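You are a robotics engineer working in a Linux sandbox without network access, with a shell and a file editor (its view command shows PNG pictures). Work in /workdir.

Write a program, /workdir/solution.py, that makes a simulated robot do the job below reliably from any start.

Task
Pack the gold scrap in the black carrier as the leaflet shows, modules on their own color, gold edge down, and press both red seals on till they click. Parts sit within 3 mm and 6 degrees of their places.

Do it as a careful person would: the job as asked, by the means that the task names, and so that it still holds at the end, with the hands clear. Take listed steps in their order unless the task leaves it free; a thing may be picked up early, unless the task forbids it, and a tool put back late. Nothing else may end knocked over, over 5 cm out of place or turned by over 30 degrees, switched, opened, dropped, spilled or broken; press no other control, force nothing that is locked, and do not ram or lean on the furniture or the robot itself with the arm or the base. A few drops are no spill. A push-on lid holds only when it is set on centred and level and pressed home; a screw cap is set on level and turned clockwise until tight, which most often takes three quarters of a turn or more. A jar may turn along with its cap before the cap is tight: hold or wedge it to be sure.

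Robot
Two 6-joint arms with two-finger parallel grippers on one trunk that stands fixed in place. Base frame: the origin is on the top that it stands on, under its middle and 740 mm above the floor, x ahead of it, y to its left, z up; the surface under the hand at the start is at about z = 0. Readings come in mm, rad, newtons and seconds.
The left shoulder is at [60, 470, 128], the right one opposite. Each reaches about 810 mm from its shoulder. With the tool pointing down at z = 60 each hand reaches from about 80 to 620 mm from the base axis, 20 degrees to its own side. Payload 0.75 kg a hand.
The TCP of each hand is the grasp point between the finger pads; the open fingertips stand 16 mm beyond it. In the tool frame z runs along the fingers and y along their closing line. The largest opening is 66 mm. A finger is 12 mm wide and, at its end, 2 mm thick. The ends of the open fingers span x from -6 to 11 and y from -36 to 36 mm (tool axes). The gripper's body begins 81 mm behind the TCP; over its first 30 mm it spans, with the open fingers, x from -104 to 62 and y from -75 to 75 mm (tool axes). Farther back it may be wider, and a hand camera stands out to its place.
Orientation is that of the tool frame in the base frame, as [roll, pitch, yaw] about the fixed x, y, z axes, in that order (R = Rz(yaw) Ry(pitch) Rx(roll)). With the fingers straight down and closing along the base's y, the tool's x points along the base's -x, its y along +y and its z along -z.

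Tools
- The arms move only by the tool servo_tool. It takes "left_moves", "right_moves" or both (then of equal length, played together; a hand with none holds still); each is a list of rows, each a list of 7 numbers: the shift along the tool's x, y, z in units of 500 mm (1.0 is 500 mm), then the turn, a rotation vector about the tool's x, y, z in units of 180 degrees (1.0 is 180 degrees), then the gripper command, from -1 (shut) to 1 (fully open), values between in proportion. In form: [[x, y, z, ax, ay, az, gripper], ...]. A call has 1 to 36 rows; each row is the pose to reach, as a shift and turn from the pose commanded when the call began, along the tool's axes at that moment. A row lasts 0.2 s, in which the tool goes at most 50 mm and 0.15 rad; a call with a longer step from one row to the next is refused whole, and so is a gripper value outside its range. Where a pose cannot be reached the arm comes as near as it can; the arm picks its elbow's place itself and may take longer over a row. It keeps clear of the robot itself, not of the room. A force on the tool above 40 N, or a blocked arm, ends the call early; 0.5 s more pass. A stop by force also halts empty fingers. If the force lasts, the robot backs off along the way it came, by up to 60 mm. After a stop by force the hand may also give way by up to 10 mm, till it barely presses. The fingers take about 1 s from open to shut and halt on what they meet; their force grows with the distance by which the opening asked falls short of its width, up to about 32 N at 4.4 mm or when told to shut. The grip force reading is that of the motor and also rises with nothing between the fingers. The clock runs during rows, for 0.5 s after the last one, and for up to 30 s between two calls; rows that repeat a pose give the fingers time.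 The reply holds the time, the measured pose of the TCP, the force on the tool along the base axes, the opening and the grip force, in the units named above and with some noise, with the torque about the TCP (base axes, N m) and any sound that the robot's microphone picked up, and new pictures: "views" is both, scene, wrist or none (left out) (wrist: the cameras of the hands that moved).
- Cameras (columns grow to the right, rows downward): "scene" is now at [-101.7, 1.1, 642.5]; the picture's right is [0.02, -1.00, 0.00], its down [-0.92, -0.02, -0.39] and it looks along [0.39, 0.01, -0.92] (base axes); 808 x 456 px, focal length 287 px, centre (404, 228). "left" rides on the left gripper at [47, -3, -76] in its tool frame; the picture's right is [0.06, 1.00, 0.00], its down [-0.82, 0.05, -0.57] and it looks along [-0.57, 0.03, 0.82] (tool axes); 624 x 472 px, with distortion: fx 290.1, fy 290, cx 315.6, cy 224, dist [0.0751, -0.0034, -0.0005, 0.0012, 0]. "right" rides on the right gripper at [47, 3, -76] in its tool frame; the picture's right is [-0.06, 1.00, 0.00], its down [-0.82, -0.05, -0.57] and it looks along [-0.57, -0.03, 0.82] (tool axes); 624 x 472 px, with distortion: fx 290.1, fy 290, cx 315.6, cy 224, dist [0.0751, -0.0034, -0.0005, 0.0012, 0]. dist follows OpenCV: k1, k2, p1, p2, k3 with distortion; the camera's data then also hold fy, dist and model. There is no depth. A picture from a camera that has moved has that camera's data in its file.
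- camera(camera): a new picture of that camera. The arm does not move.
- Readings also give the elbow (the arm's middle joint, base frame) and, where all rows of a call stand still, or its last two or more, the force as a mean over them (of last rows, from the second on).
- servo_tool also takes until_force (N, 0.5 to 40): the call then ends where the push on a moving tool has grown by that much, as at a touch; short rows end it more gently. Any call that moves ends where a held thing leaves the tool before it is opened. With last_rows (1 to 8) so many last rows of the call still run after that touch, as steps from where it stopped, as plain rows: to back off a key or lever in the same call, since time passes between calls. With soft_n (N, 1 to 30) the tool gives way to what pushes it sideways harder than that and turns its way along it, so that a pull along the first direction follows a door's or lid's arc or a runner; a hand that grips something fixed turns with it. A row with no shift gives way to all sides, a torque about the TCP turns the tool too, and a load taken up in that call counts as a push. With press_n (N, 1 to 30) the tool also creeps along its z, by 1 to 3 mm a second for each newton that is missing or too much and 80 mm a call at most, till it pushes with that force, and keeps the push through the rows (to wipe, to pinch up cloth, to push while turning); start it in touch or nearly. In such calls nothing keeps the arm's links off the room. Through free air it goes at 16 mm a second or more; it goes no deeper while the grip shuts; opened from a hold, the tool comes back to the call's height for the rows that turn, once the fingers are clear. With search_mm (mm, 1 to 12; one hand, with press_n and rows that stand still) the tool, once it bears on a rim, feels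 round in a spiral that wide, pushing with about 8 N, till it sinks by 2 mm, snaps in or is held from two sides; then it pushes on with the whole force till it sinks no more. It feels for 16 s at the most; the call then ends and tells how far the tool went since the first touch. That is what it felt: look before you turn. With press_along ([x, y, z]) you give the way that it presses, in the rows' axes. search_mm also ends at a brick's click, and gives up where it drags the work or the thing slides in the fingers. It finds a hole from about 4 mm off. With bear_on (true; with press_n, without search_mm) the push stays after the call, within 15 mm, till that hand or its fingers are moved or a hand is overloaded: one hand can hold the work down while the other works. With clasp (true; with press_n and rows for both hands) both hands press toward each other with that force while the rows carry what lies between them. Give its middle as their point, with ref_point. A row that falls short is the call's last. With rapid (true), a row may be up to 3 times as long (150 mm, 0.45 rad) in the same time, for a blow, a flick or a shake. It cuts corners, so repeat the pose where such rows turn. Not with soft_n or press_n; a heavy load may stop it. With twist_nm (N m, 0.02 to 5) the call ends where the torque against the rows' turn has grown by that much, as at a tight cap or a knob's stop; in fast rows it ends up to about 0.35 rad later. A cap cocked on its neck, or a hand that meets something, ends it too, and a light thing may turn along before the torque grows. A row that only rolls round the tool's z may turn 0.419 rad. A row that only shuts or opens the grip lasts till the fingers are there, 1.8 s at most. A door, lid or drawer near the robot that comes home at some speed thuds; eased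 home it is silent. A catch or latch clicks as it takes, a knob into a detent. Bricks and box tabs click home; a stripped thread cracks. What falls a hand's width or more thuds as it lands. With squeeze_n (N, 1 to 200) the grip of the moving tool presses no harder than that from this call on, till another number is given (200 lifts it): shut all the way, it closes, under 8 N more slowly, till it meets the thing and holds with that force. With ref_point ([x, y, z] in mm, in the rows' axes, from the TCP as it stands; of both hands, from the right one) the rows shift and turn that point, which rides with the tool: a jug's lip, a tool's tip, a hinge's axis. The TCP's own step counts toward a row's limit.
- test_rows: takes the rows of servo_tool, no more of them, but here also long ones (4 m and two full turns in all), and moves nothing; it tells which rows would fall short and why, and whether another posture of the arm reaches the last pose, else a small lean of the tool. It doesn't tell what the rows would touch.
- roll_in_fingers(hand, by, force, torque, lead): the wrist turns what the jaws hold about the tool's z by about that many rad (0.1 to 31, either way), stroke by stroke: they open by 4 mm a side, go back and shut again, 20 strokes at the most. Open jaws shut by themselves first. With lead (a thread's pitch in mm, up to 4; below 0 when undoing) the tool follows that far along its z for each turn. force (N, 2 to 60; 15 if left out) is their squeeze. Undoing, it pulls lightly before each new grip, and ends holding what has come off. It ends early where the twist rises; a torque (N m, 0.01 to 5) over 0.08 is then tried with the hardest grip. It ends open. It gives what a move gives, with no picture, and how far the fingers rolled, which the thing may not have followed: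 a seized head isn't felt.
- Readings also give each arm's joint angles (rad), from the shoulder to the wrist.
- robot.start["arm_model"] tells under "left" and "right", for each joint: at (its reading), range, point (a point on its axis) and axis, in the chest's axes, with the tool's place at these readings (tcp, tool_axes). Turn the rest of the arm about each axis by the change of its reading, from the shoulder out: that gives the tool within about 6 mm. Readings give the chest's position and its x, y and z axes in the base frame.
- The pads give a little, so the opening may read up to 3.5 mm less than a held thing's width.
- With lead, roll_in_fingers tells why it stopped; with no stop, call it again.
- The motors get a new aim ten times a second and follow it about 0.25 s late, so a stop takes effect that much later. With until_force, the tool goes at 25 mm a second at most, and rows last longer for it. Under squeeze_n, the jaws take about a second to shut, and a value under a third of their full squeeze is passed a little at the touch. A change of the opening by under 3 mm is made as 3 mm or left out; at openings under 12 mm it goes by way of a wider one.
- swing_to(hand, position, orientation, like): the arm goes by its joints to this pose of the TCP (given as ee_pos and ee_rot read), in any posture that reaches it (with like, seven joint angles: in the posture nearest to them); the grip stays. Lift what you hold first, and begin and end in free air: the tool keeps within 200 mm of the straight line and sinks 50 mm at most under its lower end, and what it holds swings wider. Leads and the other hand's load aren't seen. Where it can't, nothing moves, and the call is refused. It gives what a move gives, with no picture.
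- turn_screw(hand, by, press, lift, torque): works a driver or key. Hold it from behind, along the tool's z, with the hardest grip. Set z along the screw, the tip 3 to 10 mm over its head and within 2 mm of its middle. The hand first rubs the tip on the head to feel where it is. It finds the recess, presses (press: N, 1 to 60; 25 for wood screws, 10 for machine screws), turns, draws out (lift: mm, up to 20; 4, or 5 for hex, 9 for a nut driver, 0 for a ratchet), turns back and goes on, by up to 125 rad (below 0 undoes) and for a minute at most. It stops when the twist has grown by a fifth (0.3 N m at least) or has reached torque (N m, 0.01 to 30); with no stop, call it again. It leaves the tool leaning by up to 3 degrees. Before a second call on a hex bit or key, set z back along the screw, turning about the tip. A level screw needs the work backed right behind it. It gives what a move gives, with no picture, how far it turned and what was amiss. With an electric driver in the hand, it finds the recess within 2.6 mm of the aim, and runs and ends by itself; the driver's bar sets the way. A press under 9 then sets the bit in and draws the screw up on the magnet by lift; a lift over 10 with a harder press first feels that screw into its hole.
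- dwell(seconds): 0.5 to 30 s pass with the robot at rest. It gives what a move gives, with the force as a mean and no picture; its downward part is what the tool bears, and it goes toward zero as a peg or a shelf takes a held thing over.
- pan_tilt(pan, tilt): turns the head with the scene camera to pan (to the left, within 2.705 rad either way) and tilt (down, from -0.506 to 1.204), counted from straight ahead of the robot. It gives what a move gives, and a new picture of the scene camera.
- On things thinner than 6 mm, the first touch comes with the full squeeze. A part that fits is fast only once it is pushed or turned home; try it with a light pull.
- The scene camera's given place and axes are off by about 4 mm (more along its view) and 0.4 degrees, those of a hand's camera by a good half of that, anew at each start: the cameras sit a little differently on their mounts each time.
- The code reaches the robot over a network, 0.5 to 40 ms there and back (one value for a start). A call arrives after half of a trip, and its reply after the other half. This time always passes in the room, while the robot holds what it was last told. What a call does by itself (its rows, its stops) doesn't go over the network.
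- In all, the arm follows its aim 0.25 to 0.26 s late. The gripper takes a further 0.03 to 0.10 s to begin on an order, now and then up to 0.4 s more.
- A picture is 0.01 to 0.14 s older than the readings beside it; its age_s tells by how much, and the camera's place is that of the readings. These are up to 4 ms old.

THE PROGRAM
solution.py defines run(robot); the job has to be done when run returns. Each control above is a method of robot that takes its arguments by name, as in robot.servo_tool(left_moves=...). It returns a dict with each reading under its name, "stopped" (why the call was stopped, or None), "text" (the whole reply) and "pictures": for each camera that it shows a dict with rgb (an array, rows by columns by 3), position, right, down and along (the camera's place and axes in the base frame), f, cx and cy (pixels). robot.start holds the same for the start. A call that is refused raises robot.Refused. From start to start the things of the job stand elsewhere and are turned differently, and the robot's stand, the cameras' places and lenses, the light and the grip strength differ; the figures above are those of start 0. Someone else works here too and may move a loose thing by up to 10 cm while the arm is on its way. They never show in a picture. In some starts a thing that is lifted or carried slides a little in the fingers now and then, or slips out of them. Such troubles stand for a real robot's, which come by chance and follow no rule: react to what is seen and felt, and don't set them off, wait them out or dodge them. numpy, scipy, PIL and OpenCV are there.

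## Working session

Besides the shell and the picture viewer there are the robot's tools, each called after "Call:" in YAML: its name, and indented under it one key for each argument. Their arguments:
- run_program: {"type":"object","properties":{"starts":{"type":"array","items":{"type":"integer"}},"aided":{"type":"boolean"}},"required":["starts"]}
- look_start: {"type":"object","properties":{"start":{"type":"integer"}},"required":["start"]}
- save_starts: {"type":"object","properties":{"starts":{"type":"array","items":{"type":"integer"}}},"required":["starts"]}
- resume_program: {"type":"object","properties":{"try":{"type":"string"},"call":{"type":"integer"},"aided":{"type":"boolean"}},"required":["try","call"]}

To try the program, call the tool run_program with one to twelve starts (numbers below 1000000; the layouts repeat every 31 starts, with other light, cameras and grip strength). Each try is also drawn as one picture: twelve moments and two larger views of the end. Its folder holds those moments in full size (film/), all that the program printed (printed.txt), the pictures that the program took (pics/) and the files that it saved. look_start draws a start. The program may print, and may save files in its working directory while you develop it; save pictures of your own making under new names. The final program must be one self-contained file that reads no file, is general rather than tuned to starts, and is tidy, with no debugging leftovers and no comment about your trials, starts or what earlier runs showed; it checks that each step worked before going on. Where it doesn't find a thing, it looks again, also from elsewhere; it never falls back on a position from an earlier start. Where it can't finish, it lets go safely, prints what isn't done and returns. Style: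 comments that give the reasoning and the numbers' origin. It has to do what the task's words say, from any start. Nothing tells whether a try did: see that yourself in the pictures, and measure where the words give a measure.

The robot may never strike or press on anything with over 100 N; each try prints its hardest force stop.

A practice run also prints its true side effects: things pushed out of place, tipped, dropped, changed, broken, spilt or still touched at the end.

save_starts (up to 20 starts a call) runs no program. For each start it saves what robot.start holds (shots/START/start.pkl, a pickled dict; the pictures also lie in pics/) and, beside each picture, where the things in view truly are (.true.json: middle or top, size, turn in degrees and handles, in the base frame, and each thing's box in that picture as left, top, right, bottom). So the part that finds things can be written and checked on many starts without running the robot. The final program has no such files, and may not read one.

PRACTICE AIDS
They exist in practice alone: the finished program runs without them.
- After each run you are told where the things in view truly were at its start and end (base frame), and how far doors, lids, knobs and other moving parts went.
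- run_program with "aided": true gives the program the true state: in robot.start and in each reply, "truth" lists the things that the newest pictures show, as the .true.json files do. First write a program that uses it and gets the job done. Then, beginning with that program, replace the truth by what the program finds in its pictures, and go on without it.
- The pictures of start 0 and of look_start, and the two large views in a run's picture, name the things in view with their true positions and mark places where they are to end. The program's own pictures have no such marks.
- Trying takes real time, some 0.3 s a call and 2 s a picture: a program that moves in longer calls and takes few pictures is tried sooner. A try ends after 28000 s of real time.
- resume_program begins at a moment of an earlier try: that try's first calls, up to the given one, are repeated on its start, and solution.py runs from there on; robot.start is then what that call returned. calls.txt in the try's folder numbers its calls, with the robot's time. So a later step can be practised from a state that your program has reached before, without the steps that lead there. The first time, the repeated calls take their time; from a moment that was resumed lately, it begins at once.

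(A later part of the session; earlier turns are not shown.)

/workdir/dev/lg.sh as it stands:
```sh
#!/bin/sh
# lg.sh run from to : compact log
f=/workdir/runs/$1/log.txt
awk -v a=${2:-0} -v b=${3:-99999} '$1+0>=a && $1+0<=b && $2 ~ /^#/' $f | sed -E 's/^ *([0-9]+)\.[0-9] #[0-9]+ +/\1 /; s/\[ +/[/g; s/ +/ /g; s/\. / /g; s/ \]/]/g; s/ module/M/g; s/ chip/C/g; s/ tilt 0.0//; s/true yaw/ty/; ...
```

Call:
run_program:
  starts: [124,125,126,127,128,129,130,22,26,49,67,139]
  aided: true

```text
start 124: the program ran to its end; ended at 1017 s after 593 calls; force stops 0; side effects: none; picture: runs/033_start124/film.png
truly, at the start (base frame, mm): shipping carrier middle [310.0, -80.0, 26.0], turned -90.0 degrees; memory module middle [285.0, -331.0, 23.0], turned -90.0 degrees; memory module middle [285.0, -409.0, 23.0], turned -90.0 degrees; memory module middle [285.0, -357.0, 23.0], turned -90.0 degrees; memory module middle [285.0, -435.0, 23.0], turned -90.0 degrees; memory module middle [285.0, -305.0, 23.0], turned -90.0 degrees; memory module middle [285.0, -383.0, 23.0], turned -90.0 degrees; large ceramic chip middle [434.0, -272.0, 20.0], turned -92.0 degrees; large ceramic chip middle [430.0, -415.0, 20.0], turned -90.0 degrees; small ceramic chip middle [429.0, -336.0, 20.0], turned -79.0 degrees; small ceramic chip middle [432.0, -473.0, 20.0], turned -91.0 degrees; keeper bar middle [470.0, -26.0, 8.0], turned -88.0 degrees; carrier lid middle [213.0, 278.0, 37.0], turned -171.0 degrees; press seal middle [181.0, 93.0, 9.0], turned -101.0 degrees; press seal middle [198.0, -75.0, 9.0], turned 100.0 degrees; hank of wire middle [671.0, -469.0, 6.0], turned -43.0 degrees
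truly, at the end (base frame, mm): shipping carrier middle [309.0, -80.0, 26.0], turned -90.0 degrees; memory module middle [309.0, 19.0, 23.0], turned 90.0 degrees; memory module middle [309.0, -21.0, 23.0], turned -90.0 degrees; memory module middle [309.0, -1.0, 23.0], turned 90.0 degrees; memory module middle [310.0, -81.0, 23.0], turned 90.0 degrees; memory module middle [310.0, -41.0, 23.0], turned 90.0 degrees; memory module middle [309.0, -61.0, 23.0], turned -90.0 degrees; large ceramic chip middle [272.0, -128.0, 18.0], turned -180.0 degrees; large ceramic chip middle [348.0, -128.0, 18.0], turned 90.0 degrees; small ceramic chip middle [271.0, -180.0, 18.0], turned 0.0 degrees; small ceramic chip middle [348.0, -179.0, 18.0], turned 0.0 degrees; keeper bar middle [310.0, -30.0, 46.0], turned -90.0 degrees; carrier lid middle [309.0, -81.0, 45.0], turned -90.0 degrees; press seal middle [309.0, 72.0, 22.0], turned 167.0 degrees; press seal middle [310.0, -232.0, 22.0], turned -163.0 degrees
the green module does not go down into its place
the right arm was stopped: stopped in row 5 (right hand): the held thing left the tool; the commanded pose is now the measured one
the blue module has slipped out
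the right arm was stopped: stopped in row 7 (right hand): the held thing left the tool; the commanded pose is now the measured one
the small chip has slipped out
Packed and sealed.

start 125: the program ran to its end; ended at 830 s after 494 calls; force stops 2, the hardest at 47 N; side effects: none; picture: runs/033_start125/film.png
truly, at the start (base frame, mm): shipping carrier middle [165.0, 169.0, 26.0], turned 171.0 degrees; memory module middle [235.0, -81.0, 23.0], turned -90.0 degrees; memory module middle [235.0, -159.0, 23.0], turned -90.0 degrees; memory module middle [235.0, -107.0, 23.0], turned -90.0 degrees; memory module middle [235.0, -185.0, 23.0], turned -90.0 degrees; memory module middle [235.0, -55.0, 23.0], turned -90.0 degrees; memory module middle [235.0, -133.0, 23.0], turned -90.0 degrees; large ceramic chip middle [382.0, -27.0, 20.0], turned -90.0 degrees; large ceramic chip middle [380.0, -165.0, 20.0], turned -90.0 degrees; small ceramic chip middle [378.0, -100.0, 20.0], turned -86.0 degrees; small ceramic chip middle [384.0, -228.0, 20.0], turned -82.0 degrees; keeper bar middle [383.0, 200.0, 8.0], turned -90.0 degrees; carrier lid middle [384.0, 552.0, 37.0], turned -26.0 degrees; press seal middle [275.0, 8.0, 9.0], turned -83.0 degrees; press seal middle [379.0, 84.0, 9.0], turned 77.0 degrees; packing leaflet middle [569.0, 170.0, 133.0], turned -90.0 degrees
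truly, at the end (base frame, mm): shipping carrier middle [165.0, 166.0, 26.0], turned 170.0 degrees; memory module middle [263.0, 150.0, 23.0], turned 170.0 degrees; memory module middle [224.0, 156.0, 23.0], turned -10.0 degrees; memory module middle [243.0, 153.0, 23.0], turned -10.0 degrees; memory module middle [165.0, 166.0, 23.0], turned -10.0 degrees; memory module middle [203.0, 159.0, 23.0], turned -9.0 degrees; memory module middle [184.0, 163.0, 23.0], turned -9.0 degrees; large ceramic chip middle [196.0, 16.0, 4.0], turned 150.0 degrees; large ceramic chip middle [380.0, -165.0, 20.0], turned -90.0 degrees; small ceramic chip middle [378.0, -100.0, 20.0], turned -86.0 degrees; small ceramic chip middle [384.0, -228.0, 20.0], turned -82.0 degrees; keeper bar middle [383.0, 200.0, 8.0], turned -90.0 degrees; carrier lid middle [384.0, 552.0, 37.0], turned -26.0 degrees; press seal middle [275.0, 8.0, 9.0], turned -83.0 degrees; press seal middle [379.0, 84.0, 9.0], turned 77.0 degrees
the green module does not go down into its place
the green module does not go down into its place
the green module does not go down into its place
the green module does not go down into its place
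the left arm was stopped: stopped in row 14 (left hand): the force on the tool passed its limit at 47 N (the readings are from after the stop); the commanded pose is now the measured one
the left arm was stopped: stopped in row 14 (left hand): the force on the tool passed its limit at 41 N (the readings are from after the stop); the commanded pose is now the measured one
Not done: large chip, large chip, small chip, small chip, bar, lid, seal, seal

start 126: the program ran to its end; ended at 920 s after 555 calls; force stops 0; side effects: none; picture: runs/033_start126/film.png
truly, at the start (base frame, mm): shipping carrier middle [293.0, -64.0, 26.0], turned -88.0 degrees; memory module middle [285.0, -331.0, 23.0], turned -90.0 degrees; memory module middle [285.0, -409.0, 23.0], turned -90.0 degrees; memory module middle [285.0, -357.0, 23.0], turned -90.0 degrees; memory module middle [285.0, -435.0, 23.0], turned -90.0 degrees; memory module middle [285.0, -305.0, 23.0], turned -90.0 degrees; memory module middle [285.0, -383.0, 23.0], turned -90.0 degrees; large ceramic chip middle [435.0, -265.0, 20.0], turned -94.0 degrees; large ceramic chip middle [430.0, -415.0, 20.0], turned -90.0 degrees; small ceramic chip middle [418.0, -343.0, 20.0], turned -94.0 degrees; small ceramic chip middle [426.0, -474.0, 20.0], turned -85.0 degrees; keeper bar middle [466.0, 64.0, 8.0], turned -69.0 degrees; carrier lid middle [401.0, 325.0, 37.0], turned 136.0 degrees; press seal middle [439.0, -107.0, 9.0], turned -34.0 degrees; press seal middle [410.0, -163.0, 9.0], turned -84.0 degrees; hank of wire middle [671.0, -469.0, 6.0], turned -43.0 degrees
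truly, at the end (base frame, mm): shipping carrier middle [293.0, -66.0, 26.0], turned -88.0 degrees; memory module middle [289.0, 35.0, 23.0], turned 92.0 degrees; memory module middle [290.0, -6.0, 23.0], turned -88.0 degrees; memory module middle [290.0, 14.0, 23.0], turned 91.0 degrees; memory module middle [293.0, -66.0, 23.0], turned 92.0 degrees; memory module middle [291.0, -26.0, 23.0], turned -88.0 degrees; memory module middle [292.0, -46.0, 23.0], turned 92.0 degrees; large ceramic chip middle [257.0, -115.0, 18.0], turned -178.0 degrees; large ceramic chip middle [332.0, -113.0, 18.0], turned -88.0 degrees; small ceramic chip middle [258.0, -166.0, 18.0], turned -89.0 degrees; small ceramic chip middle [334.0, -164.0, 18.0], turned -88.0 degrees; keeper bar middle [292.0, -16.0, 46.0], turned -88.0 degrees; carrier lid middle [293.0, -65.0, 45.0], turned -88.0 degrees; press seal middle [288.0, 86.0, 22.0], turned -124.0 degrees; press seal middle [297.0, -218.0, 22.0], turned -171.0 degrees
Packed and sealed.

start 127: the program ran to its end; ended at 826 s after 497 calls; force stops 0; side effects: none; picture: runs/033_start127/film.png
truly, at the start (base frame, mm): shipping carrier middle [284.0, -33.0, 26.0], turned -97.0 degrees; memory module middle [285.0, -281.0, 23.0], turned -90.0 degrees; memory module middle [285.0, -359.0, 23.0], turned -90.0 degrees; memory module middle [285.0, -307.0, 23.0], turned -90.0 degrees; memory module middle [285.0, -385.0, 23.0], turned -90.0 degrees; memory module middle [285.0, -255.0, 23.0], turned -90.0 degrees; memory module middle [285.0, -333.0, 23.0], turned -90.0 degrees; large ceramic chip middle [430.0, -220.0, 20.0], turned -90.0 degrees; large ceramic chip middle [430.0, -365.0, 20.0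], turned -90.0 degrees; small ceramic chip middle [433.0, -292.0, 20.0], turned -90.0 degrees; small ceramic chip middle [430.0, -430.0, 20.0], turned -90.0 degrees; keeper bar middle [426.0, 82.0, 8.0], turned -87.0 degrees; carrier lid middle [420.0, 273.0, 37.0], turned -1.0 degrees; press seal middle [436.0, -55.0, 9.0], turned 45.0 degrees; press seal middle [474.0, 131.0, 9.0], turned 68.0 degrees; packing leaflet middle [614.0, -87.0, 133.0], turned -93.0 degrees
truly, at the end (base frame, mm): shipping carrier middle [283.0, -32.0, 26.0], turned -98.0 degrees; memory module middle [296.0, 67.0, 23.0], turned 82.0 degrees; memory module middle [290.0, 28.0, 23.0], turned 82.0 degrees; memory module middle [293.0, 48.0, 23.0], turned 82.0 degrees; memory module middle [283.0, -32.0, 23.0], turned -98.0 degrees; memory module middle [288.0, 7.0, 23.0], turned -98.0 degrees; memory module middle [286.0, -12.0, 23.0], turned 83.0 degrees; large ceramic chip middle [239.0, -75.0, 18.0], turned -8.0 degrees; large ceramic chip middle [315.0, -85.0, 18.0], turned 172.0 degrees; small ceramic chip middle [233.0, -125.0, 18.0], turned -8.0 degrees; small ceramic chip middle [308.0, -136.0, 18.0], turned -7.0 degrees; keeper bar middle [290.0, 17.0, 46.0], turned -97.0 degrees; carrier lid middle [282.0, -31.0, 45.0], turned 82.0 degrees; press seal middle [263.0, -183.0, 22.0], turned 102.0 degrees; press seal middle [303.0, 119.0, 22.0], turned -30.0 degrees
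Packed and sealed.

start 128: the program ran to its end; ended at 984 s after 557 calls; force stops 0; side effects: none; picture: runs/033_start128/film.png
truly, at the start (base frame, mm): shipping carrier middle [204.0, 29.0, 26.0], turned -89.0 degrees; memory module middle [185.0, -231.0, 23.0], turned -90.0 degrees; memory module middle [185.0, -309.0, 23.0], turned -90.0 degrees; memory module middle [185.0, -257.0, 23.0], turned -90.0 degrees; memory module middle [185.0, -335.0, 23.0], turned -90.0 degrees; memory module middle [185.0, -205.0, 23.0], turned -90.0 degrees; memory module middle [185.0, -283.0, 23.0], turned -90.0 degrees; large ceramic chip middle [330.0, -170.0, 20.0], turned -90.0 degrees; large ceramic chip middle [330.0, -315.0, 20.0], turned -90.0 degrees; small ceramic chip middle [335.0, -245.0, 20.0], turned -107.0 degrees; small ceramic chip middle [331.0, -378.0, 20.0], turned -78.0 degrees; keeper bar middle [357.0, 54.0, 8.0], turned -75.0 degrees; carrier lid middle [381.0, 409.0, 37.0], turned 90.0 degrees; press seal middle [53.0, -140.0, 9.0], turned 151.0 degrees; press seal middle [275.0, -316.0, 9.0], turned 166.0 degrees; packing leaflet middle [502.0, -41.0, 133.0], turned -88.0 degrees
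truly, at the end (base frame, mm): shipping carrier middle [205.0, 29.0, 26.0], turned -89.0 degrees; memory module middle [204.0, 128.0, 23.0], turned -89.0 degrees; memory module middle [204.0, 89.0, 23.0], turned 91.0 degrees; memory module middle [204.0, 108.0, 23.0], turned -89.0 degrees; memory module middle [204.0, 28.0, 23.0], turned 91.0 degrees; memory module middle [204.0, 68.0, 23.0], turned -89.0 degrees; memory module middle [204.0, 48.0, 23.0], turned 91.0 degrees; large ceramic chip middle [167.0, -20.0, 18.0], turned 0.0 degrees; large ceramic chip middle [243.0, -18.0, 18.0], turned -179.0 degrees; small ceramic chip middle [167.0, -71.0, 18.0], turned 1.0 degrees; small ceramic chip middle [243.0, -71.0, 18.0], turned -89.0 degrees; keeper bar middle [204.0, 78.0, 46.0], turned -90.0 degrees; carrier lid middle [204.0, 28.0, 45.0], turned 91.0 degrees; press seal middle [203.0, 181.0, 22.0], turned -156.0 degrees; press seal middle [206.0, -123.0, 22.0], turned 74.0 degrees; dead circuit board middle [550.0, -540.0, 8.0], turned -85.0 degrees
Packed and sealed.

start 129: the program ran to its end; ended at 1282 s after 693 calls; force stops 0; side effects: none; picture: runs/033_start129/film.png
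truly, at the start (base frame, mm): shipping carrier middle [182.0, 106.0, 26.0], turned -85.0 degrees; memory module middle [285.0, -131.0, 23.0], turned -90.0 degrees; memory module middle [285.0, -209.0, 23.0], turned -90.0 degrees; memory module middle [285.0, -157.0, 23.0], turned -90.0 degrees; memory module middle [285.0, -235.0, 23.0], turned -90.0 degrees; memory module middle [285.0, -105.0, 23.0], turned -90.0 degrees; memory module middle [285.0, -183.0, 23.0], turned -90.0 degrees; large ceramic chip middle [430.0, -70.0, 20.0], turned -90.0 degrees; large ceramic chip middle [431.0, -213.0, 20.0], turned -86.0 degrees; small ceramic chip middle [425.0, -149.0, 20.0], turned -84.0 degrees; small ceramic chip middle [425.0, -278.0, 20.0], turned -79.0 degrees; keeper bar middle [417.0, 198.0, 8.0], turned -65.0 degrees; carrier lid middle [412.0, 425.0, 37.0], turned -1.0 degrees; press seal middle [452.0, 67.0, 9.0], turned -155.0 degrees; press seal middle [485.0, 8.0, 9.0], turned -45.0 degrees; packing leaflet middle [613.0, 101.0, 133.0], turned -89.0 degrees
truly, at the end (base frame, mm): shipping carrier middle [182.0, 107.0, 26.0], turned -85.0 degrees; memory module middle [174.0, 206.0, 23.0], turned 95.0 degrees; memory module middle [178.0, 166.0, 23.0], turned -85.0 degrees; memory module middle [175.0, 186.0, 23.0], turned -85.0 degrees; memory module middle [181.0, 106.0, 23.0], turned -85.0 degrees; memory module middle [179.0, 146.0, 23.0], turned -85.0 degrees; memory module middle [181.0, 126.0, 23.0], turned 95.0 degrees; large ceramic chip middle [148.0, 55.0, 18.0], turned 5.0 degrees; large ceramic chip middle [225.0, 62.0, 18.0], turned 5.0 degrees; small ceramic chip middle [153.0, 5.0, 18.0], turned -176.0 degrees; small ceramic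 chip middle [228.0, 11.0, 18.0], turned -176.0 degrees; keeper bar middle [178.0, 156.0, 46.0], turned -85.0 degrees; carrier lid middle [181.0, 106.0, 45.0], turned -85.0 degrees; press seal middle [170.0, 258.0, 22.0], turned -151.0 degrees; press seal middle [194.0, -45.0, 22.0], turned 5.0 degrees
the right arm was stopped: stopped in row 5 (right hand): the held thing left the tool; the commanded pose is now the measured one
the green module has slipped out
the right arm was stopped: stopped in row 5 (right hand): the held thing left the tool; the commanded pose is now the measured one
the blue module has slipped out
the right arm was stopped: stopped in row 6 (right hand): the held thing left the tool; the commanded pose is now the measured one
the blue module has slipped out
Packed and sealed.

start 130: the program ran to its end; ended at 1134 s after 640 calls; force stops 0; side effects: none; picture: runs/033_start130/film.png
truly, at the start (base frame, mm): shipping carrier middle [183.0, 189.0, 26.0], turned -15.0 degrees; memory module middle [235.0, -81.0, 23.0], turned -90.0 degrees; memory module middle [235.0, -159.0, 23.0], turned -90.0 degrees; memory module middle [235.0, -107.0, 23.0], turned -90.0 degrees; memory module middle [235.0, -185.0, 23.0], turned -90.0 degrees; memory module middle [235.0, -55.0, 23.0], turned -90.0 degrees; memory module middle [235.0, -133.0, 23.0], turned -90.0 degrees; large ceramic chip middle [380.0, -18.0, 20.0], turned -96.0 degrees; large ceramic chip middle [380.0, -165.0, 20.0], turned -90.0 degrees; small ceramic chip middle [371.0, -99.0, 20.0], turned -86.0 degrees; small ceramic chip middle [380.0, -230.0, 20.0], turned -90.0 degrees; keeper bar middle [404.0, 274.0, 8.0], turned -97.0 degrees; carrier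 lid middle [298.0, 570.0, 37.0], turned 97.0 degrees; press seal middle [393.0, 164.0, 9.0], turned 89.0 degrees; press seal middle [551.0, -114.0, 9.0], turned -55.0 degrees; packing leaflet middle [569.0, 170.0, 133.0], turned -90.0 degrees
truly, at the end (base frame, mm): shipping carrier middle [181.0, 182.0, 26.0], turned -14.0 degrees; memory module middle [84.0, 206.0, 23.0], turned -14.0 degrees; memory module middle [123.0, 196.0, 23.0], turned -14.0 degrees; memory module middle [103.0, 201.0, 23.0], turned -14.0 degrees; memory module middle [181.0, 181.0, 23.0], turned 166.0 degrees; memory module middle [142.0, 191.0, 23.0], turned 166.0 degrees; memory module middle [161.0, 187.0, 23.0], turned 166.0 degrees; large ceramic chip middle [217.0, 133.0, 18.0], turned 166.0 degrees; large ceramic chip middle [237.0, 207.0, 18.0], turned 166.0 degrees; small ceramic chip middle [268.0, 121.0, 18.0], turned 166.0 degrees; small ceramic chip middle [286.0, 194.0, 18.0], turned -104.0 degrees; keeper bar middle [132.0, 193.0, 46.0], turned -14.0 degrees; carrier lid middle [180.0, 181.0, 45.0], turned 166.0 degrees; press seal middle [33.0, 218.0, 22.0], turned 76.0 degrees; press seal middle [328.0, 145.0, 22.0], turned 118.0 degrees
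the right hand does not settle where it should
the green module does not go down into its place
the blue module does not go down into its place
Packed and sealed.

start 22: the program ran to its end; ended at 1041 s after 607 calls; force stops 0; side effects: none; picture: runs/033_start22/film.png
truly, at the start (base frame, mm): shipping carrier middle [214.0, 31.0, 26.0], turned -111.0 degrees; memory module middle [285.0, -231.0, 23.0], turned -90.0 degrees; memory module middle [285.0, -309.0, 23.0], turned -90.0 degrees; memory module middle [285.0, -257.0, 23.0], turned -90.0 degrees; memory module middle [285.0, -335.0, 23.0], turned -90.0 degrees; memory module middle [285.0, -205.0, 23.0], turned -90.0 degrees; memory module middle [285.0, -283.0, 23.0], turned -90.0 degrees; large ceramic chip middle [431.0, -180.0, 20.0], turned -95.0 degrees; large ceramic chip middle [430.0, -315.0, 20.0], turned -90.0 degrees; small ceramic chip middle [419.0, -243.0, 20.0], turned -87.0 degrees; small ceramic chip middle [423.0, -382.0, 20.0], turned -76.0 degrees; keeper bar middle [463.0, 14.0, 8.0], turned -95.0 degrees; carrier lid middle [433.0, 411.0, 37.0], turned -168.0 degrees; press seal middle [483.0, -91.0, 9.0], turned 179.0 degrees; press seal middle [385.0, -93.0, 9.0], turned 10.0 degrees; packing leaflet middle [619.0, -32.0, 133.0], turned -92.0 degrees
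truly, at the end (base frame, mm): shipping carrier middle [211.0, 33.0, 26.0], turned -111.0 degrees; memory module middle [247.0, 127.0, 23.0], turned 69.0 degrees; memory module middle [233.0, 89.0, 23.0], turned -111.0 degrees; memory module middle [239.0, 108.0, 23.0], turned -111.0 degrees; memory module middle [212.0, 33.0, 23.0], turned 70.0 degrees; memory module middle [226.0, 71.0, 23.0], turned -110.0 degrees; memory module middle [219.0, 52.0, 23.0], turned 69.0 degrees; large ceramic chip middle [159.0, 1.0, 18.0], turned -20.0 degrees; large ceramic chip middle [230.0, -25.0, 18.0], turned -21.0 degrees; small ceramic chip middle [142.0, -46.0, 18.0], turned 70.0 degrees; small ceramic chip middle [212.0, -73.0, 18.0], turned -110.0 degrees; keeper bar middle [228.0, 81.0, 46.0], turned 69.0 degrees; carrier lid middle [211.0, 33.0, 45.0], turned 69.0 degrees; press seal middle [158.0, -109.0, 22.0], turned -157.0 degrees; press seal middle [265.0, 176.0, 22.0], turned -58.0 degrees
Packed and sealed.

start 26: the program ran to its end; ended at 1176 s after 682 calls; force stops 0; side effects: none; picture: runs/033_start26/film.png
truly, at the start (base frame, mm): shipping carrier middle [201.0, 31.0, 26.0], turned -92.0 degrees; memory module middle [235.0, -181.0, 23.0], turned -90.0 degrees; memory module middle [235.0, -259.0, 23.0], turned -90.0 degrees; memory module middle [235.0, -207.0, 23.0], turned -90.0 degrees; memory module middle [235.0, -285.0, 23.0], turned -90.0 degrees; memory module middle [235.0, -155.0, 23.0], turned -90.0 degrees; memory module middle [235.0, -233.0, 23.0], turned -90.0 degrees; large ceramic chip middle [378.0, -127.0, 20.0], turned -89.0 degrees; large ceramic chip middle [380.0, -265.0, 20.0], turned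 -90.0 degrees; small ceramic chip middle [377.0, -194.0, 20.0], turned -97.0 degrees; small ceramic chip middle [380.0, -330.0, 20.0], turned -90.0 degrees; keeper bar middle [385.0, 178.0, 8.0], turned 115.0 degrees; carrier lid middle [327.0, 402.0, 37.0], turned -9.0 degrees; press seal middle [341.0, 28.0, 9.0], turned 41.0 degrees; press seal middle [485.0, -175.0, 9.0], turned -20.0 degrees; packing leaflet middle [569.0, 70.0, 133.0], turned -90.0 degrees
truly, at the end (base frame, mm): shipping carrier middle [202.0, 32.0, 26.0], turned -92.0 degrees; memory module middle [206.0, 132.0, 23.0], turned 88.0 degrees; memory module middle [204.0, 92.0, 23.0], turned 88.0 degrees; memory module middle [205.0, 111.0, 23.0], turned -92.0 degrees; memory module middle [201.0, 32.0, 23.0], turned 88.0 degrees; memory module middle [203.0, 71.0, 23.0], turned -92.0 degrees; memory module middle [202.0, 52.0, 23.0], turned -92.0 degrees; large ceramic chip middle [162.0, -15.0, 18.0], turned -2.0 degrees; large ceramic chip middle [239.0, -18.0, 18.0], turned 178.0 degrees; small ceramic chip middle [160.0, -66.0, 18.0], turned 87.0 degrees; small ceramic chip middle [236.0, -69.0, 18.0], turned -2.0 degrees; keeper bar middle [204.0, 83.0, 46.0], turned 88.0 degrees; carrier lid middle [202.0, 33.0, 45.0], turned -92.0 degrees; press seal middle [208.0, 184.0, 22.0], turned -54.0 degrees; press seal middle [195.0, -120.0, 22.0], turned 1.0 degrees; dead circuit board middle [600.0, -490.0, 8.0], turned -85.0 degrees
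the right arm was stopped: stopped in row 5 (right hand): the held thing left the tool; the commanded pose is now the measured one
the green module has slipped out
the blue module does not go down into its place
the small chip does not go down into its place
the small chip does not go down into its place
Packed and sealed.

start 49: the program ran to its end; ended at 902 s after 551 calls; force stops 0; side effects: none; picture: runs/033_start49/film.png
truly, at the start (base frame, mm): shipping carrier middle [278.0, -67.0, 26.0], turned -91.0 degrees; memory module middle [285.0, -331.0, 23.0], turned -90.0 degrees; memory module middle [285.0, -409.0, 23.0], turned -90.0 degrees; memory module middle [285.0, -357.0, 23.0], turned -90.0 degrees; memory module middle [285.0, -435.0, 23.0], turned -90.0 degrees; memory module middle [285.0, -305.0, 23.0], turned -90.0 degrees; memory module middle [285.0, -383.0, 23.0], turned -90.0 degrees; large ceramic chip middle [430.0, -270.0, 20.0], turned -90.0 degrees; large ceramic chip middle [430.0, -415.0, 20.0], turned -90.0 degrees; small ceramic chip middle [415.0, -347.0, 19.0], turned -90.0 degrees; small ceramic chip middle [431.0, -474.0, 20.0], turned -91.0 degrees; keeper bar middle [449.0, 1.0, 8.0], turned -76.0 degrees; carrier lid middle [285.0, 243.0, 37.0], turned -4.0 degrees; press seal middle [398.0, -144.0, 9.0], turned -24.0 degrees; press seal middle [515.0, -393.0, 9.0], turned 152.0 degrees; packing leaflet middle [622.0, -105.0, 133.0], turned -90.0 degrees
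truly, at the end (base frame, mm): shipping carrier middle [279.0, -66.0, 26.0], turned -91.0 degrees; memory module middle [279.0, 33.0, 23.0], turned 89.0 degrees; memory module middle [279.0, -7.0, 23.0], turned -91.0 degrees; memory module middle [279.0, 13.0, 23.0], turned 89.0 degrees; memory module middle [279.0, -67.0, 23.0], turned 90.0 degrees; memory module middle [279.0, -27.0, 23.0], turned -91.0 degrees; memory module middle [279.0, -46.0, 23.0], turned -90.0 degrees; large ceramic chip middle [240.0, -114.0, 18.0], turned 180.0 degrees; large ceramic chip middle [317.0, -115.0, 18.0], turned 0.0 degrees; small ceramic chip middle [241.0, -165.0, 18.0], turned -1.0 degrees; small ceramic chip middle [316.0, -165.0, 18.0], turned -91.0 degrees; keeper bar middle [279.0, -16.0, 46.0], turned -90.0 degrees; carrier lid middle [278.0, -65.0, 45.0], turned -90.0 degrees; press seal middle [280.0, 86.0, 22.0], turned -117.0 degrees; press seal middle [277.0, -218.0, 22.0], turned -118.0 degrees
Packed and sealed.

start 67: the program ran to its end; ended at 1213 s after 709 calls; force stops 0; side effects: none; picture: runs/033_start67/film.png
truly, at the start (base frame, mm): shipping carrier middle [182.0, 106.0, 26.0], turned -85.0 degrees; memory module middle [285.0, -131.0, 23.0], turned -90.0 degrees; memory module middle [285.0, -209.0, 23.0], turned -90.0 degrees; memory module middle [285.0, -157.0, 23.0], turned -90.0 degrees; memory module middle [285.0, -235.0, 23.0], turned -90.0 degrees; memory module middle [285.0, -105.0, 23.0], turned -90.0 degrees; memory module middle [285.0, -183.0, 23.0], turned -90.0 degrees; large ceramic chip middle [430.0, -70.0, 20.0], turned -90.0 degrees; large ceramic chip middle [431.0, -213.0, 20.0],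 turned -86.0 degrees; small ceramic chip middle [425.0, -149.0, 20.0], turned -84.0 degrees; small ceramic chip middle [425.0, -278.0, 20.0], turned -79.0 degrees; keeper bar middle [417.0, 198.0, 8.0], turned -65.0 degrees; carrier lid middle [412.0, 425.0, 37.0], turned -1.0 degrees; press seal middle [452.0, 67.0, 9.0], turned -155.0 degrees; press seal middle [485.0, 8.0, 9.0], turned -45.0 degrees; packing leaflet middle [613.0, 101.0, 133.0], turned -89.0 degrees
truly, at the end (base frame, mm): shipping carrier middle [183.0, 106.0, 26.0], turned -85.0 degrees; memory module middle [175.0, 205.0, 23.0], turned -85.0 degrees; memory module middle [178.0, 165.0, 23.0], turned 95.0 degrees; memory module middle [177.0, 185.0, 23.0], turned -85.0 degrees; memory module middle [183.0, 106.0, 23.0], turned -85.0 degrees; memory module middle [180.0, 145.0, 23.0], turned -85.0 degrees; memory module middle [181.0, 126.0, 23.0], turned -86.0 degrees; large ceramic chip middle [148.0, 54.0, 18.0], turned 5.0 degrees; large ceramic chip middle [224.0, 61.0, 18.0], turned 5.0 degrees; small ceramic chip middle [154.0, 4.0, 18.0], turned 95.0 degrees; small ceramic chip middle [229.0, 11.0, 18.0], turned 95.0 degrees; keeper bar middle [178.0, 155.0, 46.0], turned -85.0 degrees; carrier lid middle [182.0, 105.0, 45.0], turned -85.0 degrees; press seal middle [171.0, 257.0, 22.0], turned -158.0 degrees; press seal middle [195.0, -46.0, 22.0], turned 6.0 degrees
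the left arm was stopped: stopped in row 4 (left hand): the held thing left the tool; the commanded pose is now the measured one
the lid has slipped out
Packed and sealed.

start 139: the program ran to its end; ended at 1124 s after 690 calls; force stops 1, the hardest at 40 N; side effects: none; picture: runs/033_start139/film.png
truly, at the start (base frame, mm): shipping carrier middle [265.0, -73.0, 26.0], turned 81.0 degrees; memory module middle [285.0, -331.0, 23.0], turned -90.0 degrees; memory module middle [285.0, -409.0, 23.0], turned -90.0 degrees; memory module middle [285.0, -357.0, 23.0], turned -90.0 degrees; memory module middle [285.0, -435.0, 23.0], turned -90.0 degrees; memory module middle [285.0, -305.0, 23.0], turned -90.0 degrees; memory module middle [285.0, -383.0, 23.0], turned -90.0 degrees; large ceramic chip middle [430.0, -270.0, 20.0], turned -90.0 degrees; large ceramic chip middle [430.0, -415.0, 20.0], turned -90.0 degrees; small ceramic chip middle [430.0, -345.0, 20.0], turned -90.0 degrees; small ceramic chip middle [430.0, -480.0, 20.0], turned -90.0 degrees; keeper bar middle [411.0, -36.0, 8.0], turned 79.0 degrees; carrier lid middle [196.0, 276.0, 37.0], turned -175.0 degrees; press seal middle [474.0, -131.0, 9.0], turned 68.0 degrees; press seal middle [477.0, -35.0, 9.0], turned -117.0 degrees; hank of wire middle [671.0, -469.0, 6.0], turned -43.0 degrees
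truly, at the end (base frame, mm): shipping carrier middle [267.0, -75.0, 26.0], turned 82.0 degrees; memory module middle [254.0, -174.0, 23.0], turned 82.0 degrees; memory module middle [258.0, -135.0, 23.0], turned -98.0 degrees; memory module middle [256.0, -155.0, 23.0], turned -98.0 degrees; memory module middle [267.0, -76.0, 23.0], turned -98.0 degrees; memory module middle [261.0, -115.0, 23.0], turned -98.0 degrees; memory module middle [265.0, -96.0, 23.0], turned -98.0 degrees; large ceramic chip middle [311.0, -34.0, 18.0], turned -8.0 degrees; large ceramic chip middle [236.0, -23.0, 18.0], turned -8.0 degrees; small ceramic chip middle [319.0, 17.0, 18.0], turned -98.0 degrees; small ceramic chip middle [243.0, 28.0, 18.0], turned 82.0 degrees; keeper bar middle [261.0, -124.0, 46.0], turned 82.0 degrees; carrier lid middle [267.0, -76.0, 45.0], turned -98.0 degrees; press seal middle [246.0, -226.0, 22.0], turned 148.0 degrees; press seal middle [288.0, 75.0, 22.0], turned -169.0 degrees
the green module does not go down into its place
the green module is not where it was
the seal is not where it was
the left arm was stopped: stopped in row 3 (left hand): the force on the tool passed its limit at 40 N (the readings are from after the stop); the commanded pose is now the measured one
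Packed and sealed.
```

```bash
cd /workdir && W=200 dev/lg.sh 033_start125 700 900 | head -120
```

```text
704 look 178 left
704 ok largeC1 93/108e2.9s1.2 94/108e3.0s0.3 [385.6 -22.4 15.1] yaw 0.1 tilt 0.2 ERR [3.5 4.6 -0.9] ty -90.0 tilt 0
705 grip l 60 -> 60.2 F 0.0
708 approach l miss [-0.49 0.81 -3.09 6.05 2.75 9.69] lead [-3 -6 0 -2 -6 -3.] q2 1.14
711 approach l miss [-0.53 -0.96 -0.09 -0.94 -1.5 -9.58] lead [-1 -9 -4 -7 -3 9.] q2 1.14
713 grip l 0 -> 48.0 F 20.1
715 look 179 left
715 ok largeC1 71/94e2.1s0.8 71/94e2.1s0.7 [381.7 -22.3 66.8] yaw -0.1 tilt 0.7 nudge [0.04 0.04 -0.18 0.17 0.37 -0.12] ERR [2.7 4.8 -1.2] ty -90.0 tilt 1
715 insert left [48 -38 13.4] yaw 90.0
715 park right
733 look 180 left
733 ok carrier0 137/141e6.9s1.4 [166.6 170 -0] yaw 170.5 tilt 0.1 ERR [2.6 4 -0] ty 170.0 tilt 0
733 ok largeC1 72/94e2.2s1.2 69/94e1.9s0.7 [125.7 213.9 66.2] yaw -99.4 tilt 1.0 nudge [0.01 0 -0.08 0.18 -0.14 -0.17] ERR [2.6 3.9 -0.8] ty 171.0 tilt 1
736 approach l miss [2.12 -1.61 1.8 -13.48 -6.96 5.52] lead [-1 -10 -2 -6 -4 4.] q2 2.20
736 look 181 left
736 ok carrier0 92/101e6.1s1.3 92/101e6.1s1.1 [166.6 170 -0] yaw 170.4 tilt 0.1 ERR [2.6 4 -0] ty 170.0 tilt 0
736 ok largeC1 68/94e1.8s0.6 71/94e2.0s0.6 [128.5 213.3 31.2] yaw -99.1 tilt 1.0 nudge [-0.02 -0.01 -0.06 0.16 -0.29 -0.19] ERR [2.4 4.4 -0.8] ty 171.0 tilt 1
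739 approach l miss [-0.84 -0.14 0.42 5.02 -1.81 -4.47] lead [-5 -2 -2 -4 3 2.] q2 2.21
739 look 182 left
739 ok carrier0 86/94e6.0s0.5 85/94e6.0s0.4 [166.6 170 -0] yaw 170.4 tilt 0.1 ERR [2.6 4 -0] ty 170.0 tilt 0
739 ok largeC1 66/94e1.5s0.5 71/94e1.9s0.5 [125.3 215.3 23.2] yaw -99.7 tilt 0.3 nudge [-0.01 -0.02 -0.04 0.15 -0.49 -0.21] ERR [2.3 4.3 -0.8] ty 170.0 tilt 1
741 look 183 left
741 ok carrier0 85/92e6.4s0.2 85/92e6.4s0.2 [166.6 169.9 -0] yaw 170.4 tilt 0.1 ERR [2.6 3.9 -0] ty 170.0 tilt 0
741 ok largeC1 63/94e1.3s0.4 67/94e1.6s0.4 [123.1 214.5 17.9] yaw -100.3 tilt 0.5 nudge [-0.05 -0.02 -0.05 0.14 -0.67 -0.22] ERR [2.2 3.6 -1.1] ty 170.0 tilt 0
741 misfit [-2.4 -0.8 4.5] z [4.7 4.4 4.2 4.6] F [-0.7, 6.0, 19.5] w 48.0 aim-q [2.5 0.9 -5.4]
741 approach l miss [-2.47 -0.95 0 0 0 -13.2] lead [-2 -3 0 -7 0 5.] q2 2.21
743 approach-try
746 look 184 left
746 ok carrier0 86/92e6.6s0.2 [166.5 169.8 -0] yaw 170.4 tilt 0.1 ERR [2.5 3.8 -0] ty 170.0 tilt 0
746 ok largeC1 63/94e1.2s0.4 66/94e1.5s0.4 [123 212.4 18.3] yaw -100.0 tilt 1.0 nudge [0.01 -0.03 -0.11 0.11 -0.7 -0.23] ERR [2.1 3.4 -0.7] ty 170.0 tilt 1
746 misfit [-2.5 -2.9 4.8] z [5.4 5 4.3 4.7] F [-2.3, 3.8, 20.0] w 48.0 aim-q [2.5 2.9 -5.9]
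746 approach l miss [-2.54 -2.99 0 0 0 -6.23] lead [3 -3 1 -8 0 4.] q2 2.21
747 approach-try
751 look 185 left
751 ok carrier0 88/92e6.7s0.2 [166.4 169.8 -0] yaw 170.3 tilt 0.1 ERR [2.5 3.8 -0] ty 170.0 tilt 0
751 ok largeC1 64/94e1.4s0.4 71/94e2.0s0.4 [123.1 214 18.3] yaw -100.1 tilt 1.3 nudge [0.04 -0.09 -0.19 0.03 -0.35 -0.23] ERR [2.2 4 -0.7] ty 170.0 tilt 1
751 misfit [-2.3 -1.3 4.8] z [5.6 4.8 4.1 4.9] F [-1.9, 2.8, 20.8] w 48.0 aim-q [2.3 1.2 -5.7]
751 approach l miss [-2.4 -1.43 0 0 0 -7.07] lead [10 -6 4 -7 0 7.] q2 2.22
752 approach-try
756 look 186 left
756 ok carrier0 81/90e6.3s0.4 81/90e6.4s0.3 [166.3 169.9 -0] yaw 170.3 tilt 0.1 ERR [2.3 3.9 -0] ty 170.0 tilt 0
756 ok largeC1 66/94e1.7s0.4 66/94e1.7s0.4 [123.5 214.6 18.4] yaw -100.0 tilt 1.0 nudge [0.04 -0.1 -0.17 -0.02 -0.46 -0.22] ERR [2.5 3.6 -0.6] ty 170.0 tilt 1
756 misfit [-1.9 -0.8 4.9] z [5.5 5.1 4.4 4.8] F [-4.9, 4.1, 17.5] w 48.0 aim-q [1.9 0.6 -5.9]
756 approach l miss [-1.9 -0.85 0 0 0 -6.1] lead [15 -6 5 -6 0 9.] q2 2.22
757 approach-try
761 !! servo_tool stopped in row 14 (left hand): the force on the tool passed its limit at 47 N (the readings are from after the stop); the commanded pose is now the measured one []
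761 TROUBLE the left arm was stopped: stopped in row 14 (left hand): the force on the tool passed its limit at 47 N (the readings are from after the stop); the commanded pose is now the measured one
761 regroup
762 PACK largeC1 [48 -38 13.4] yaw 0.0
762 plan direct 1 0.9
762 insert left [48 -38 13.4] yaw 90.0
764 look 187 left
764 ok carrier0 161/165e7.3s0.8 [166.6 169.9 -0] yaw 170.3 tilt 0.1 ERR [2.6 3.9 -0] ty 170.0 tilt 0
764 ok largeC1 66/94e1.7s0.7 69/94e2.0s0.3 [129.5 209.8 72.9] yaw -99.5 tilt 1.9 nudge [-0.02 -0.09 -0.11 -0.03 -0.8 -0.21] ERR [2.4 3.9 -1.1] ty 171.0 tilt 2
767 approach l miss [4.35 -4.68 7.39 -23.97 -18.05 0.46] lead [0 -12 -8 0 0 -0.] q2 2.19
767 look 188 left
767 ok carrier0 92/96e6.1s0.8 [166.6 169.8 -0] yaw 170.3 tilt 0.1 ERR [2.6 3.8 -0] ty 170.0 tilt 0
767 ok largeC1 71/94e1.9s0.3 69/94e1.8s0.2 [130.8 210.2 36.9] yaw -99.6 tilt 1.6 nudge [-0.03 -0.09 -0.15 -0.06 -0.75 -0.22] ERR [2.8 3.3 -1.1] ty 171.0 tilt 2
770 approach l miss [-0.06 -1.56 0.14 -0.58 -2.55 0.85] lead [-3 7 6 -6 -2 2.] q2 2.21
772 approach l miss [-0.48 -0.55 -0.26 3.13 0.7 1.76] lead [0 6 8 -6 -2 5.] q2 2.21
772 look 189 left
772 ok carrier0 87/94e6.1s1.0 86/94e6.1s0.4 [166.4 169.8 -0] yaw 170.3 tilt 0.1 ERR [2.5 3.8 -0] ty 170.0 tilt 0
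772 ok largeC1 70/94e1.9s0.2 70/94e1.8s0.2 [125.7 214.7 22.4] yaw -99.6 tilt 0.3 nudge [-0.01 -0.09 -0.17 -0.09 -0.69 -0.24] ERR [1.8 3.7 -0.6] ty 171.0 tilt 0
774 look 190 left
774 ok carrier0 84/91e6.0s0.7 84/91e6.0s0.7 [166.6 169.7 -0] yaw 170.3 tilt 0.1 ERR [2.6 3.7 -0] ty 170.0 tilt 0
774 ok largeC1 72/94e1.9s0.3 70/94e1.7s0.3 [123 213.5 18.1] yaw -100.0 tilt 0.7 nudge [0.02 -0.08 -0.19 -0.12 -0.61 -0.24] ERR [2.1 3.5 -0.9] ty 170.0 tilt 1
774 misfit [-2.6 -1.8 4.6] z [5 4.6 4.2 4.6] F [0.2, 2.9, 19.7] w 48.0 aim-q [2.4 1.9 -5.8]
774 approach l miss [-2.65 -1.83 0 0 0 -6.24] lead [1 4 9 -6 -2 8.] q2 2.22
776 approach-try
779 look 191 left
779 ok carrier0 87/91e6.7s0.2 [166.5 169.8 -0] yaw 170.3 tilt 0.1 ERR [2.5 3.8 -0] ty 170.0 tilt 0
779 ok largeC1 71/94e2.0s0.2 71/94e1.9s0.2 [123.2 214.3 18.1] yaw -100.2 tilt 0.9 nudge [0.01 -0.08 -0.17 -0.14 -0.58 -0.26] ERR [2.2 3.3 -0.9] ty 170.0 tilt 1
779 misfit [-2.4 -1 4.6] z [5.1 4.6 4.2 4.7] F [-2.1, 3.7, 19.2] w 48.0 aim-q [2.3 0.9 -5.7]
779 approach l miss [-2.41 -1.1 0 0 0 -8.31] lead [7 3 11 -6 -2 10.] q2 2.22
780 approach-try
784 look 192 left
784 ok carrier0 85/92e6.5s0.2 85/92e6.5s0.1 [166.4 169.7 -0] yaw 170.3 tilt 0.1 ERR [2.4 3.7 -0] ty 170.0 tilt 0
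784 ok largeC1 69/94e1.9s0.4 69/94e1.9s0.2 [123.4 214.7 18.4] yaw -100.2 tilt 1.0 nudge [0.07 -0.08 -0.19 -0.17 -0.66 -0.26] ERR [2.5 3.8 -0.6] ty 170.0 tilt 1
784 misfit [-2 -0.5 5] z [5.6 5 4.4 4.9] F [-5.2, 3.6, 15.9] w 48.0 aim-q [1.9 0.6 -5.8]
784 approach l miss [-2.09 -0.6 0 0 0 -8.43] lead [12 3 11 -5 -2 11.] q2 2.22
785 approach-try
789 look 193 left
789 ok carrier0 83/91e6.3s0.4 83/91e6.3s0.3 [166.5 169.7 -0] yaw 170.3 tilt 0.1 ERR [1.5 3.7 -0] ty 170.0 tilt 0
789 ok largeC1 66/94e1.6s0.2 66/94e1.6s0.3 [123.6 213.4 18.6] yaw -100.2 tilt 1.4 nudge [0.05 -0.08 -0.19 -0.2 -0.64 -0.28] ERR [2.6 3.4 -1.4] ty 170.0 tilt 2
789 misfit [-2 -1.9 5.1] z [5.9 5.2 4.3 4.9] F [-5.3, 4.6, 19.0] w 48.0 aim-q [1.7 1.8 -5.9]
789 approach l miss [-2.07 -2.02 0 0 0 -8.94] lead [16 3 11 -5 -2 11.] q2 2.22
790 approach-try
794 !! servo_tool stopped in row 14 (left hand): the force on the tool passed its limit at 41 N (the readings are from after the stop); the commanded pose is now the measured one []
794 TROUBLE the left arm was stopped: stopped in row 14 (left hand): the force on the tool passed its limit at 41 N (the readings are from after the stop); the commanded pose is now the measured one
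794 regroup
795 plan resting 1 9.7
795 set_down left [200.8 19.5 4.2] yaw -119.8 tilt 10.5
812 look 194 left
812 ok largeC1 80/94e3.4s1.2 89/94e4.3s0.8 [203.8 14.9 73.8] yaw -119.2 tilt 11.1 nudge [0.02 -0.05 -0.31 -0.2 -0.32 -0.28] ERR [5.2 2.3 0.7] ty 151.0 tilt 11
815 approach l miss [3.58 -4.19 10.13 -18.17 -14.1 2.11] lead [0 -12 -8 0 0 -0.] q2 1.29
817 approach l miss [0.41 0.63 -0.02 -1.59 3.7 3.42] lead [-1 -1 11 -7 -7 4.] q2 1.32
819 release left
821 grip l 60 -> 60.2 F 0.0
823 grip l 66 -> 65.9 F 0.0
823 look 195 left
823 ok largeC1 70/108e2.4s2.2 71/108e2.5s2.2 [201.8 19.2 4.1] yaw -119.6 tilt 10.5 ERR [5.2 3.5 4.1] ty 150.0 tilt 0
823 park left
829 END real 1175 cpu 160 rss 245 [('left', array([6., -8., 19., 7., -18., -60.]), array([0.21, -0.02, 2.62, 0 , 0 , 0])), ('right', array([-1., 3., -3., 13., -27., 6.]), array([0.35, 1.5 , 2.66, 0 , 
```

View /workdir/runs/033_start125/film.png

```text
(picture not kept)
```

```bash
cd /workdir && W=200 dev/lg.sh 033_start125 680 704 | tail -12; cat dev/ov.py; cat dev/lib.py | head -60; cat dev/tr.py; python3 dev/tr.py 033_start125 186; python3 dev/ov.py 033_start125 180 182 186 193 c=2
```

```text
691 grip r 66 -> 65.6 F 0.0
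691 look 176 left
691 look 177 right
691 ok carrier0 140/157e6.8s0.6 139/157e6.6s0.3 [165.9 170 -0] yaw 170.6 tilt 0.1 ERR [1.9 4 -0] ty 170.0 tilt 0
691 ok carrier0 286/294e15.4s0.9 [166.2 170.1 -0] yaw 170.5 tilt 0.1 ERR [2.2 4.1 -0] ty 170.0 tilt 0
691 verify blueM0 [0 0 8.] yaw -90.0 [<<run_path>.View object at 0x7fced63c1d10>, <<run_path>.Vie
691 ok blueM0 60/66e4.4s0.6 [166.8 169.9 7] yaw 80.7 tilt 0.7 ERR [1.7 4 -1] ty -10.0 tilt 0
691 ok blueM0 50/56e2.2s0.9 [167.1 169.9 7.3] yaw 80.2 tilt 0.4 ERR [2 3.9 -0.7] ty -10.0 tilt 0
691 misfit [0.8 -0.2 -0.7] z [-0.5 -0.6 -0.8 -0.8] 
691 PACK largeC1 [48 -38 13.4] yaw 0.0
691 plan direct 174 0.6
691 take left largeC1 G([0 0 3.] z [0 -0.34 -0.94] x [0 -0.94 0.34]) [0 0 1.]
"""ov.py run n n n ... [c=cols] [k=scale] : overlays side by side (wrist pictures turned upright)"""
import sys,glob; from vw import *
a=[x for x in sys.argv[2:] if '=' not in x]; o=dict(x.split('=') for x in sys.argv[2:] if '=' in x)
ims=[]
for n in a:
    run,n=n.split(':') if ':' in n else (sys.argv[1],n)
    im=cv2.imread(f'/workdir/runs/{run}'+f'/ov{int(n):03d}.jpg')
    if 'crop' in o: u0,v0,u1,v1=map(int,o['crop'].split(',')); im=im[v0:v1,u0:u1]
    k=float(o.get('k',1)); im=cv2.resize(im,None,fx=k,fy=k,interpolation=cv2.INTER_AREA if k<1 else cv2.INTER_CUBIC)
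    cv2.putText(im,n,(4,16),0,.55,(255,255,255),2); ims.append(im)
cv2.imwrite('/workdir/v/a.png',grid(ims,int(o.get('c',min(3,len(ims))))))
"""loads the src parts as one module S, plus truth and drawing helpers"""
import glob,types,json,pickle,sys,time,numpy as np,cv2
sys.path.insert(0,'/workdir/dev')
from vw import *
np.set_printoptions(suppress=True,precision=2,linewidth=200)
S=types.ModuleType('S'); sys.modules['S']=S
for f in sorted(glob.glob('/workdir/src/s[0-9]*.py')): exec(compile(open(f).read(),f,'exec'),S.__dict__)
NAMES={'shipping carrier':'carrier','memory module':'module','large ceramic chip':'large chip','small ceramic chip':'small chip','keeper bar':'bar','carrier lid':'lid','press seal':'seal','packing leaflet':'leaflet'}
def shot(s):
    return pickle.load(open(f'/workdir/shots/{s}/start.pkl','rb')),json.load(open(f'/workdir/shots/{s}/pics/000_scene.true.json'))['things']
def campose(p):
    return S.pose(S.Rotation.from_matrix(np.array([p['right'],p['down'],p['along']]).T).as_matrix(),p['position'])
def yaw(T): return np.degrees(np.arctan2(T[1,0],T[0,0]))
def overlay(view,things,k=1,g=0.7,col=(0,255,255)):
    im=cv2.resize(gam(np.ascontiguousarray(view.rgb[:,:,::-1]),g),None,fx=k,fy=k,interpolation=cv2.INTER_CUBIC)
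    for t in things:
        X=S.inv(view.world())@t.world()
        rows,uv,n=view.outline(t.shape,X,[(S.inv(view.world())@o.world(),o.shape.boxes) for o in things+view.hands if o is not t],masked=t.kind!='fingers')
        for u in uv: cv2.circle(im,tuple(int(round(c)) for c in (u+.5)*k-.5),0 if k<2 else 1,col,-1)
    return im
class _U(pickle.Unpickler):
    def persistent_load(s,p):
        if p=='robot': return None
        k,n=p.split(' ',1)
        return getattr(S,n) if k=='class' else S.SHAPES.get(n)
def restore(run,n):
    """cell, view (as Cell.look/overview would give it), record"""
    d=_U(open(f'/workdir/runs/{run}'+f'/st{n:03d}.pkl','rb')).load(); c=d['cell']; [setattr(x,'shape',S.gripper_shape(x.width)) for x in c.arms]; [t.__dict__.setdefault('shunned',[]) for t in c.things]; p=d['pic']; p['rgb']=cv2.imdecode(p['rgb'],1)
    if d['side']=='scene':
        C=S.camera_pose(p); v=S.View(p,lambda x=None:C@S.nudged(S.EYE,(c.kalman.x if x is None else x)[c.head_error]),c.head_error)
    else:
        a=d['arm']=c.arms[d['side']=='right']
        v=S.View(p,lambda x=None:a.world(x)@a.camera_mount(x),np.r_[a.unknowns(),a.mount_error],[c.other(a)]); v.mask_fingers(a.camera_mount(),max(a.width,0))
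    return c,v,d
def fmt(T): return f"{T[:3,3].round(1)} yaw {yaw(T):.1f} tilt {np.degrees(np.arccos(np.clip(T[2,2],-1,1))):.1f}"
from lib import *
import os
run=sys.argv[1]
for n in map(int,sys.argv[2:]):
    d=_U=None
    c,v,d=restore(run,n); tr=d['truth']; tr=tr if isinstance(tr,list) else tr['things']
    C=next((o for o in tr if o['name']=='shipping carrier'),None)
    print(n,d['side'],d['call'])
    T=S.shift(*C['centre'][:2])@S.turn(2,np.arctan2(c.carrier.world()[1,0],c.carrier.world()[0,0]))
    for o in tr: print('  ',o['name'][:14],S.apply(S.inv(T),o['centre']).round(1),o['yaw'],o['tilt'])
186 left 457
   shipping carri [ 0.  0. 26.] 170.0 0
   memory module [-100.3   -0.8   23. ] 170.0 0
   memory module [-60.8  -0.2  23. ] -10.0 0
   memory module [-80.1  -0.4  23. ] -10.0 0
   memory module [-1.  -0.2 23. ] -10.0 0
   memory module [-39.6   0.4  23. ] -9.0 0
   memory module [-20.2  -0.4  23. ] -9.0 0
   large ceramic  [ 49.9 -37.1  23. ] 170.0 1
   large ceramic  [-268.5  290.1   20. ] -90.0 0
   small ceramic  [-255.6  226.3   20. ] -86.0 0
   small ceramic  [-283.   351.5   20. ] -82.0 0
   keeper bar [-210.2  -70.3    8. ] -90.0 0
   carrier lid [-152.1 -417.4   37. ] -26.0 0
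   press seal [-135.9  137.1    9. ] -83.0 0
   press seal [-225.7   44.8    9. ] 77.0 0
   packing leafle [-398.6  -71.9  133. ] -90.0 0
```

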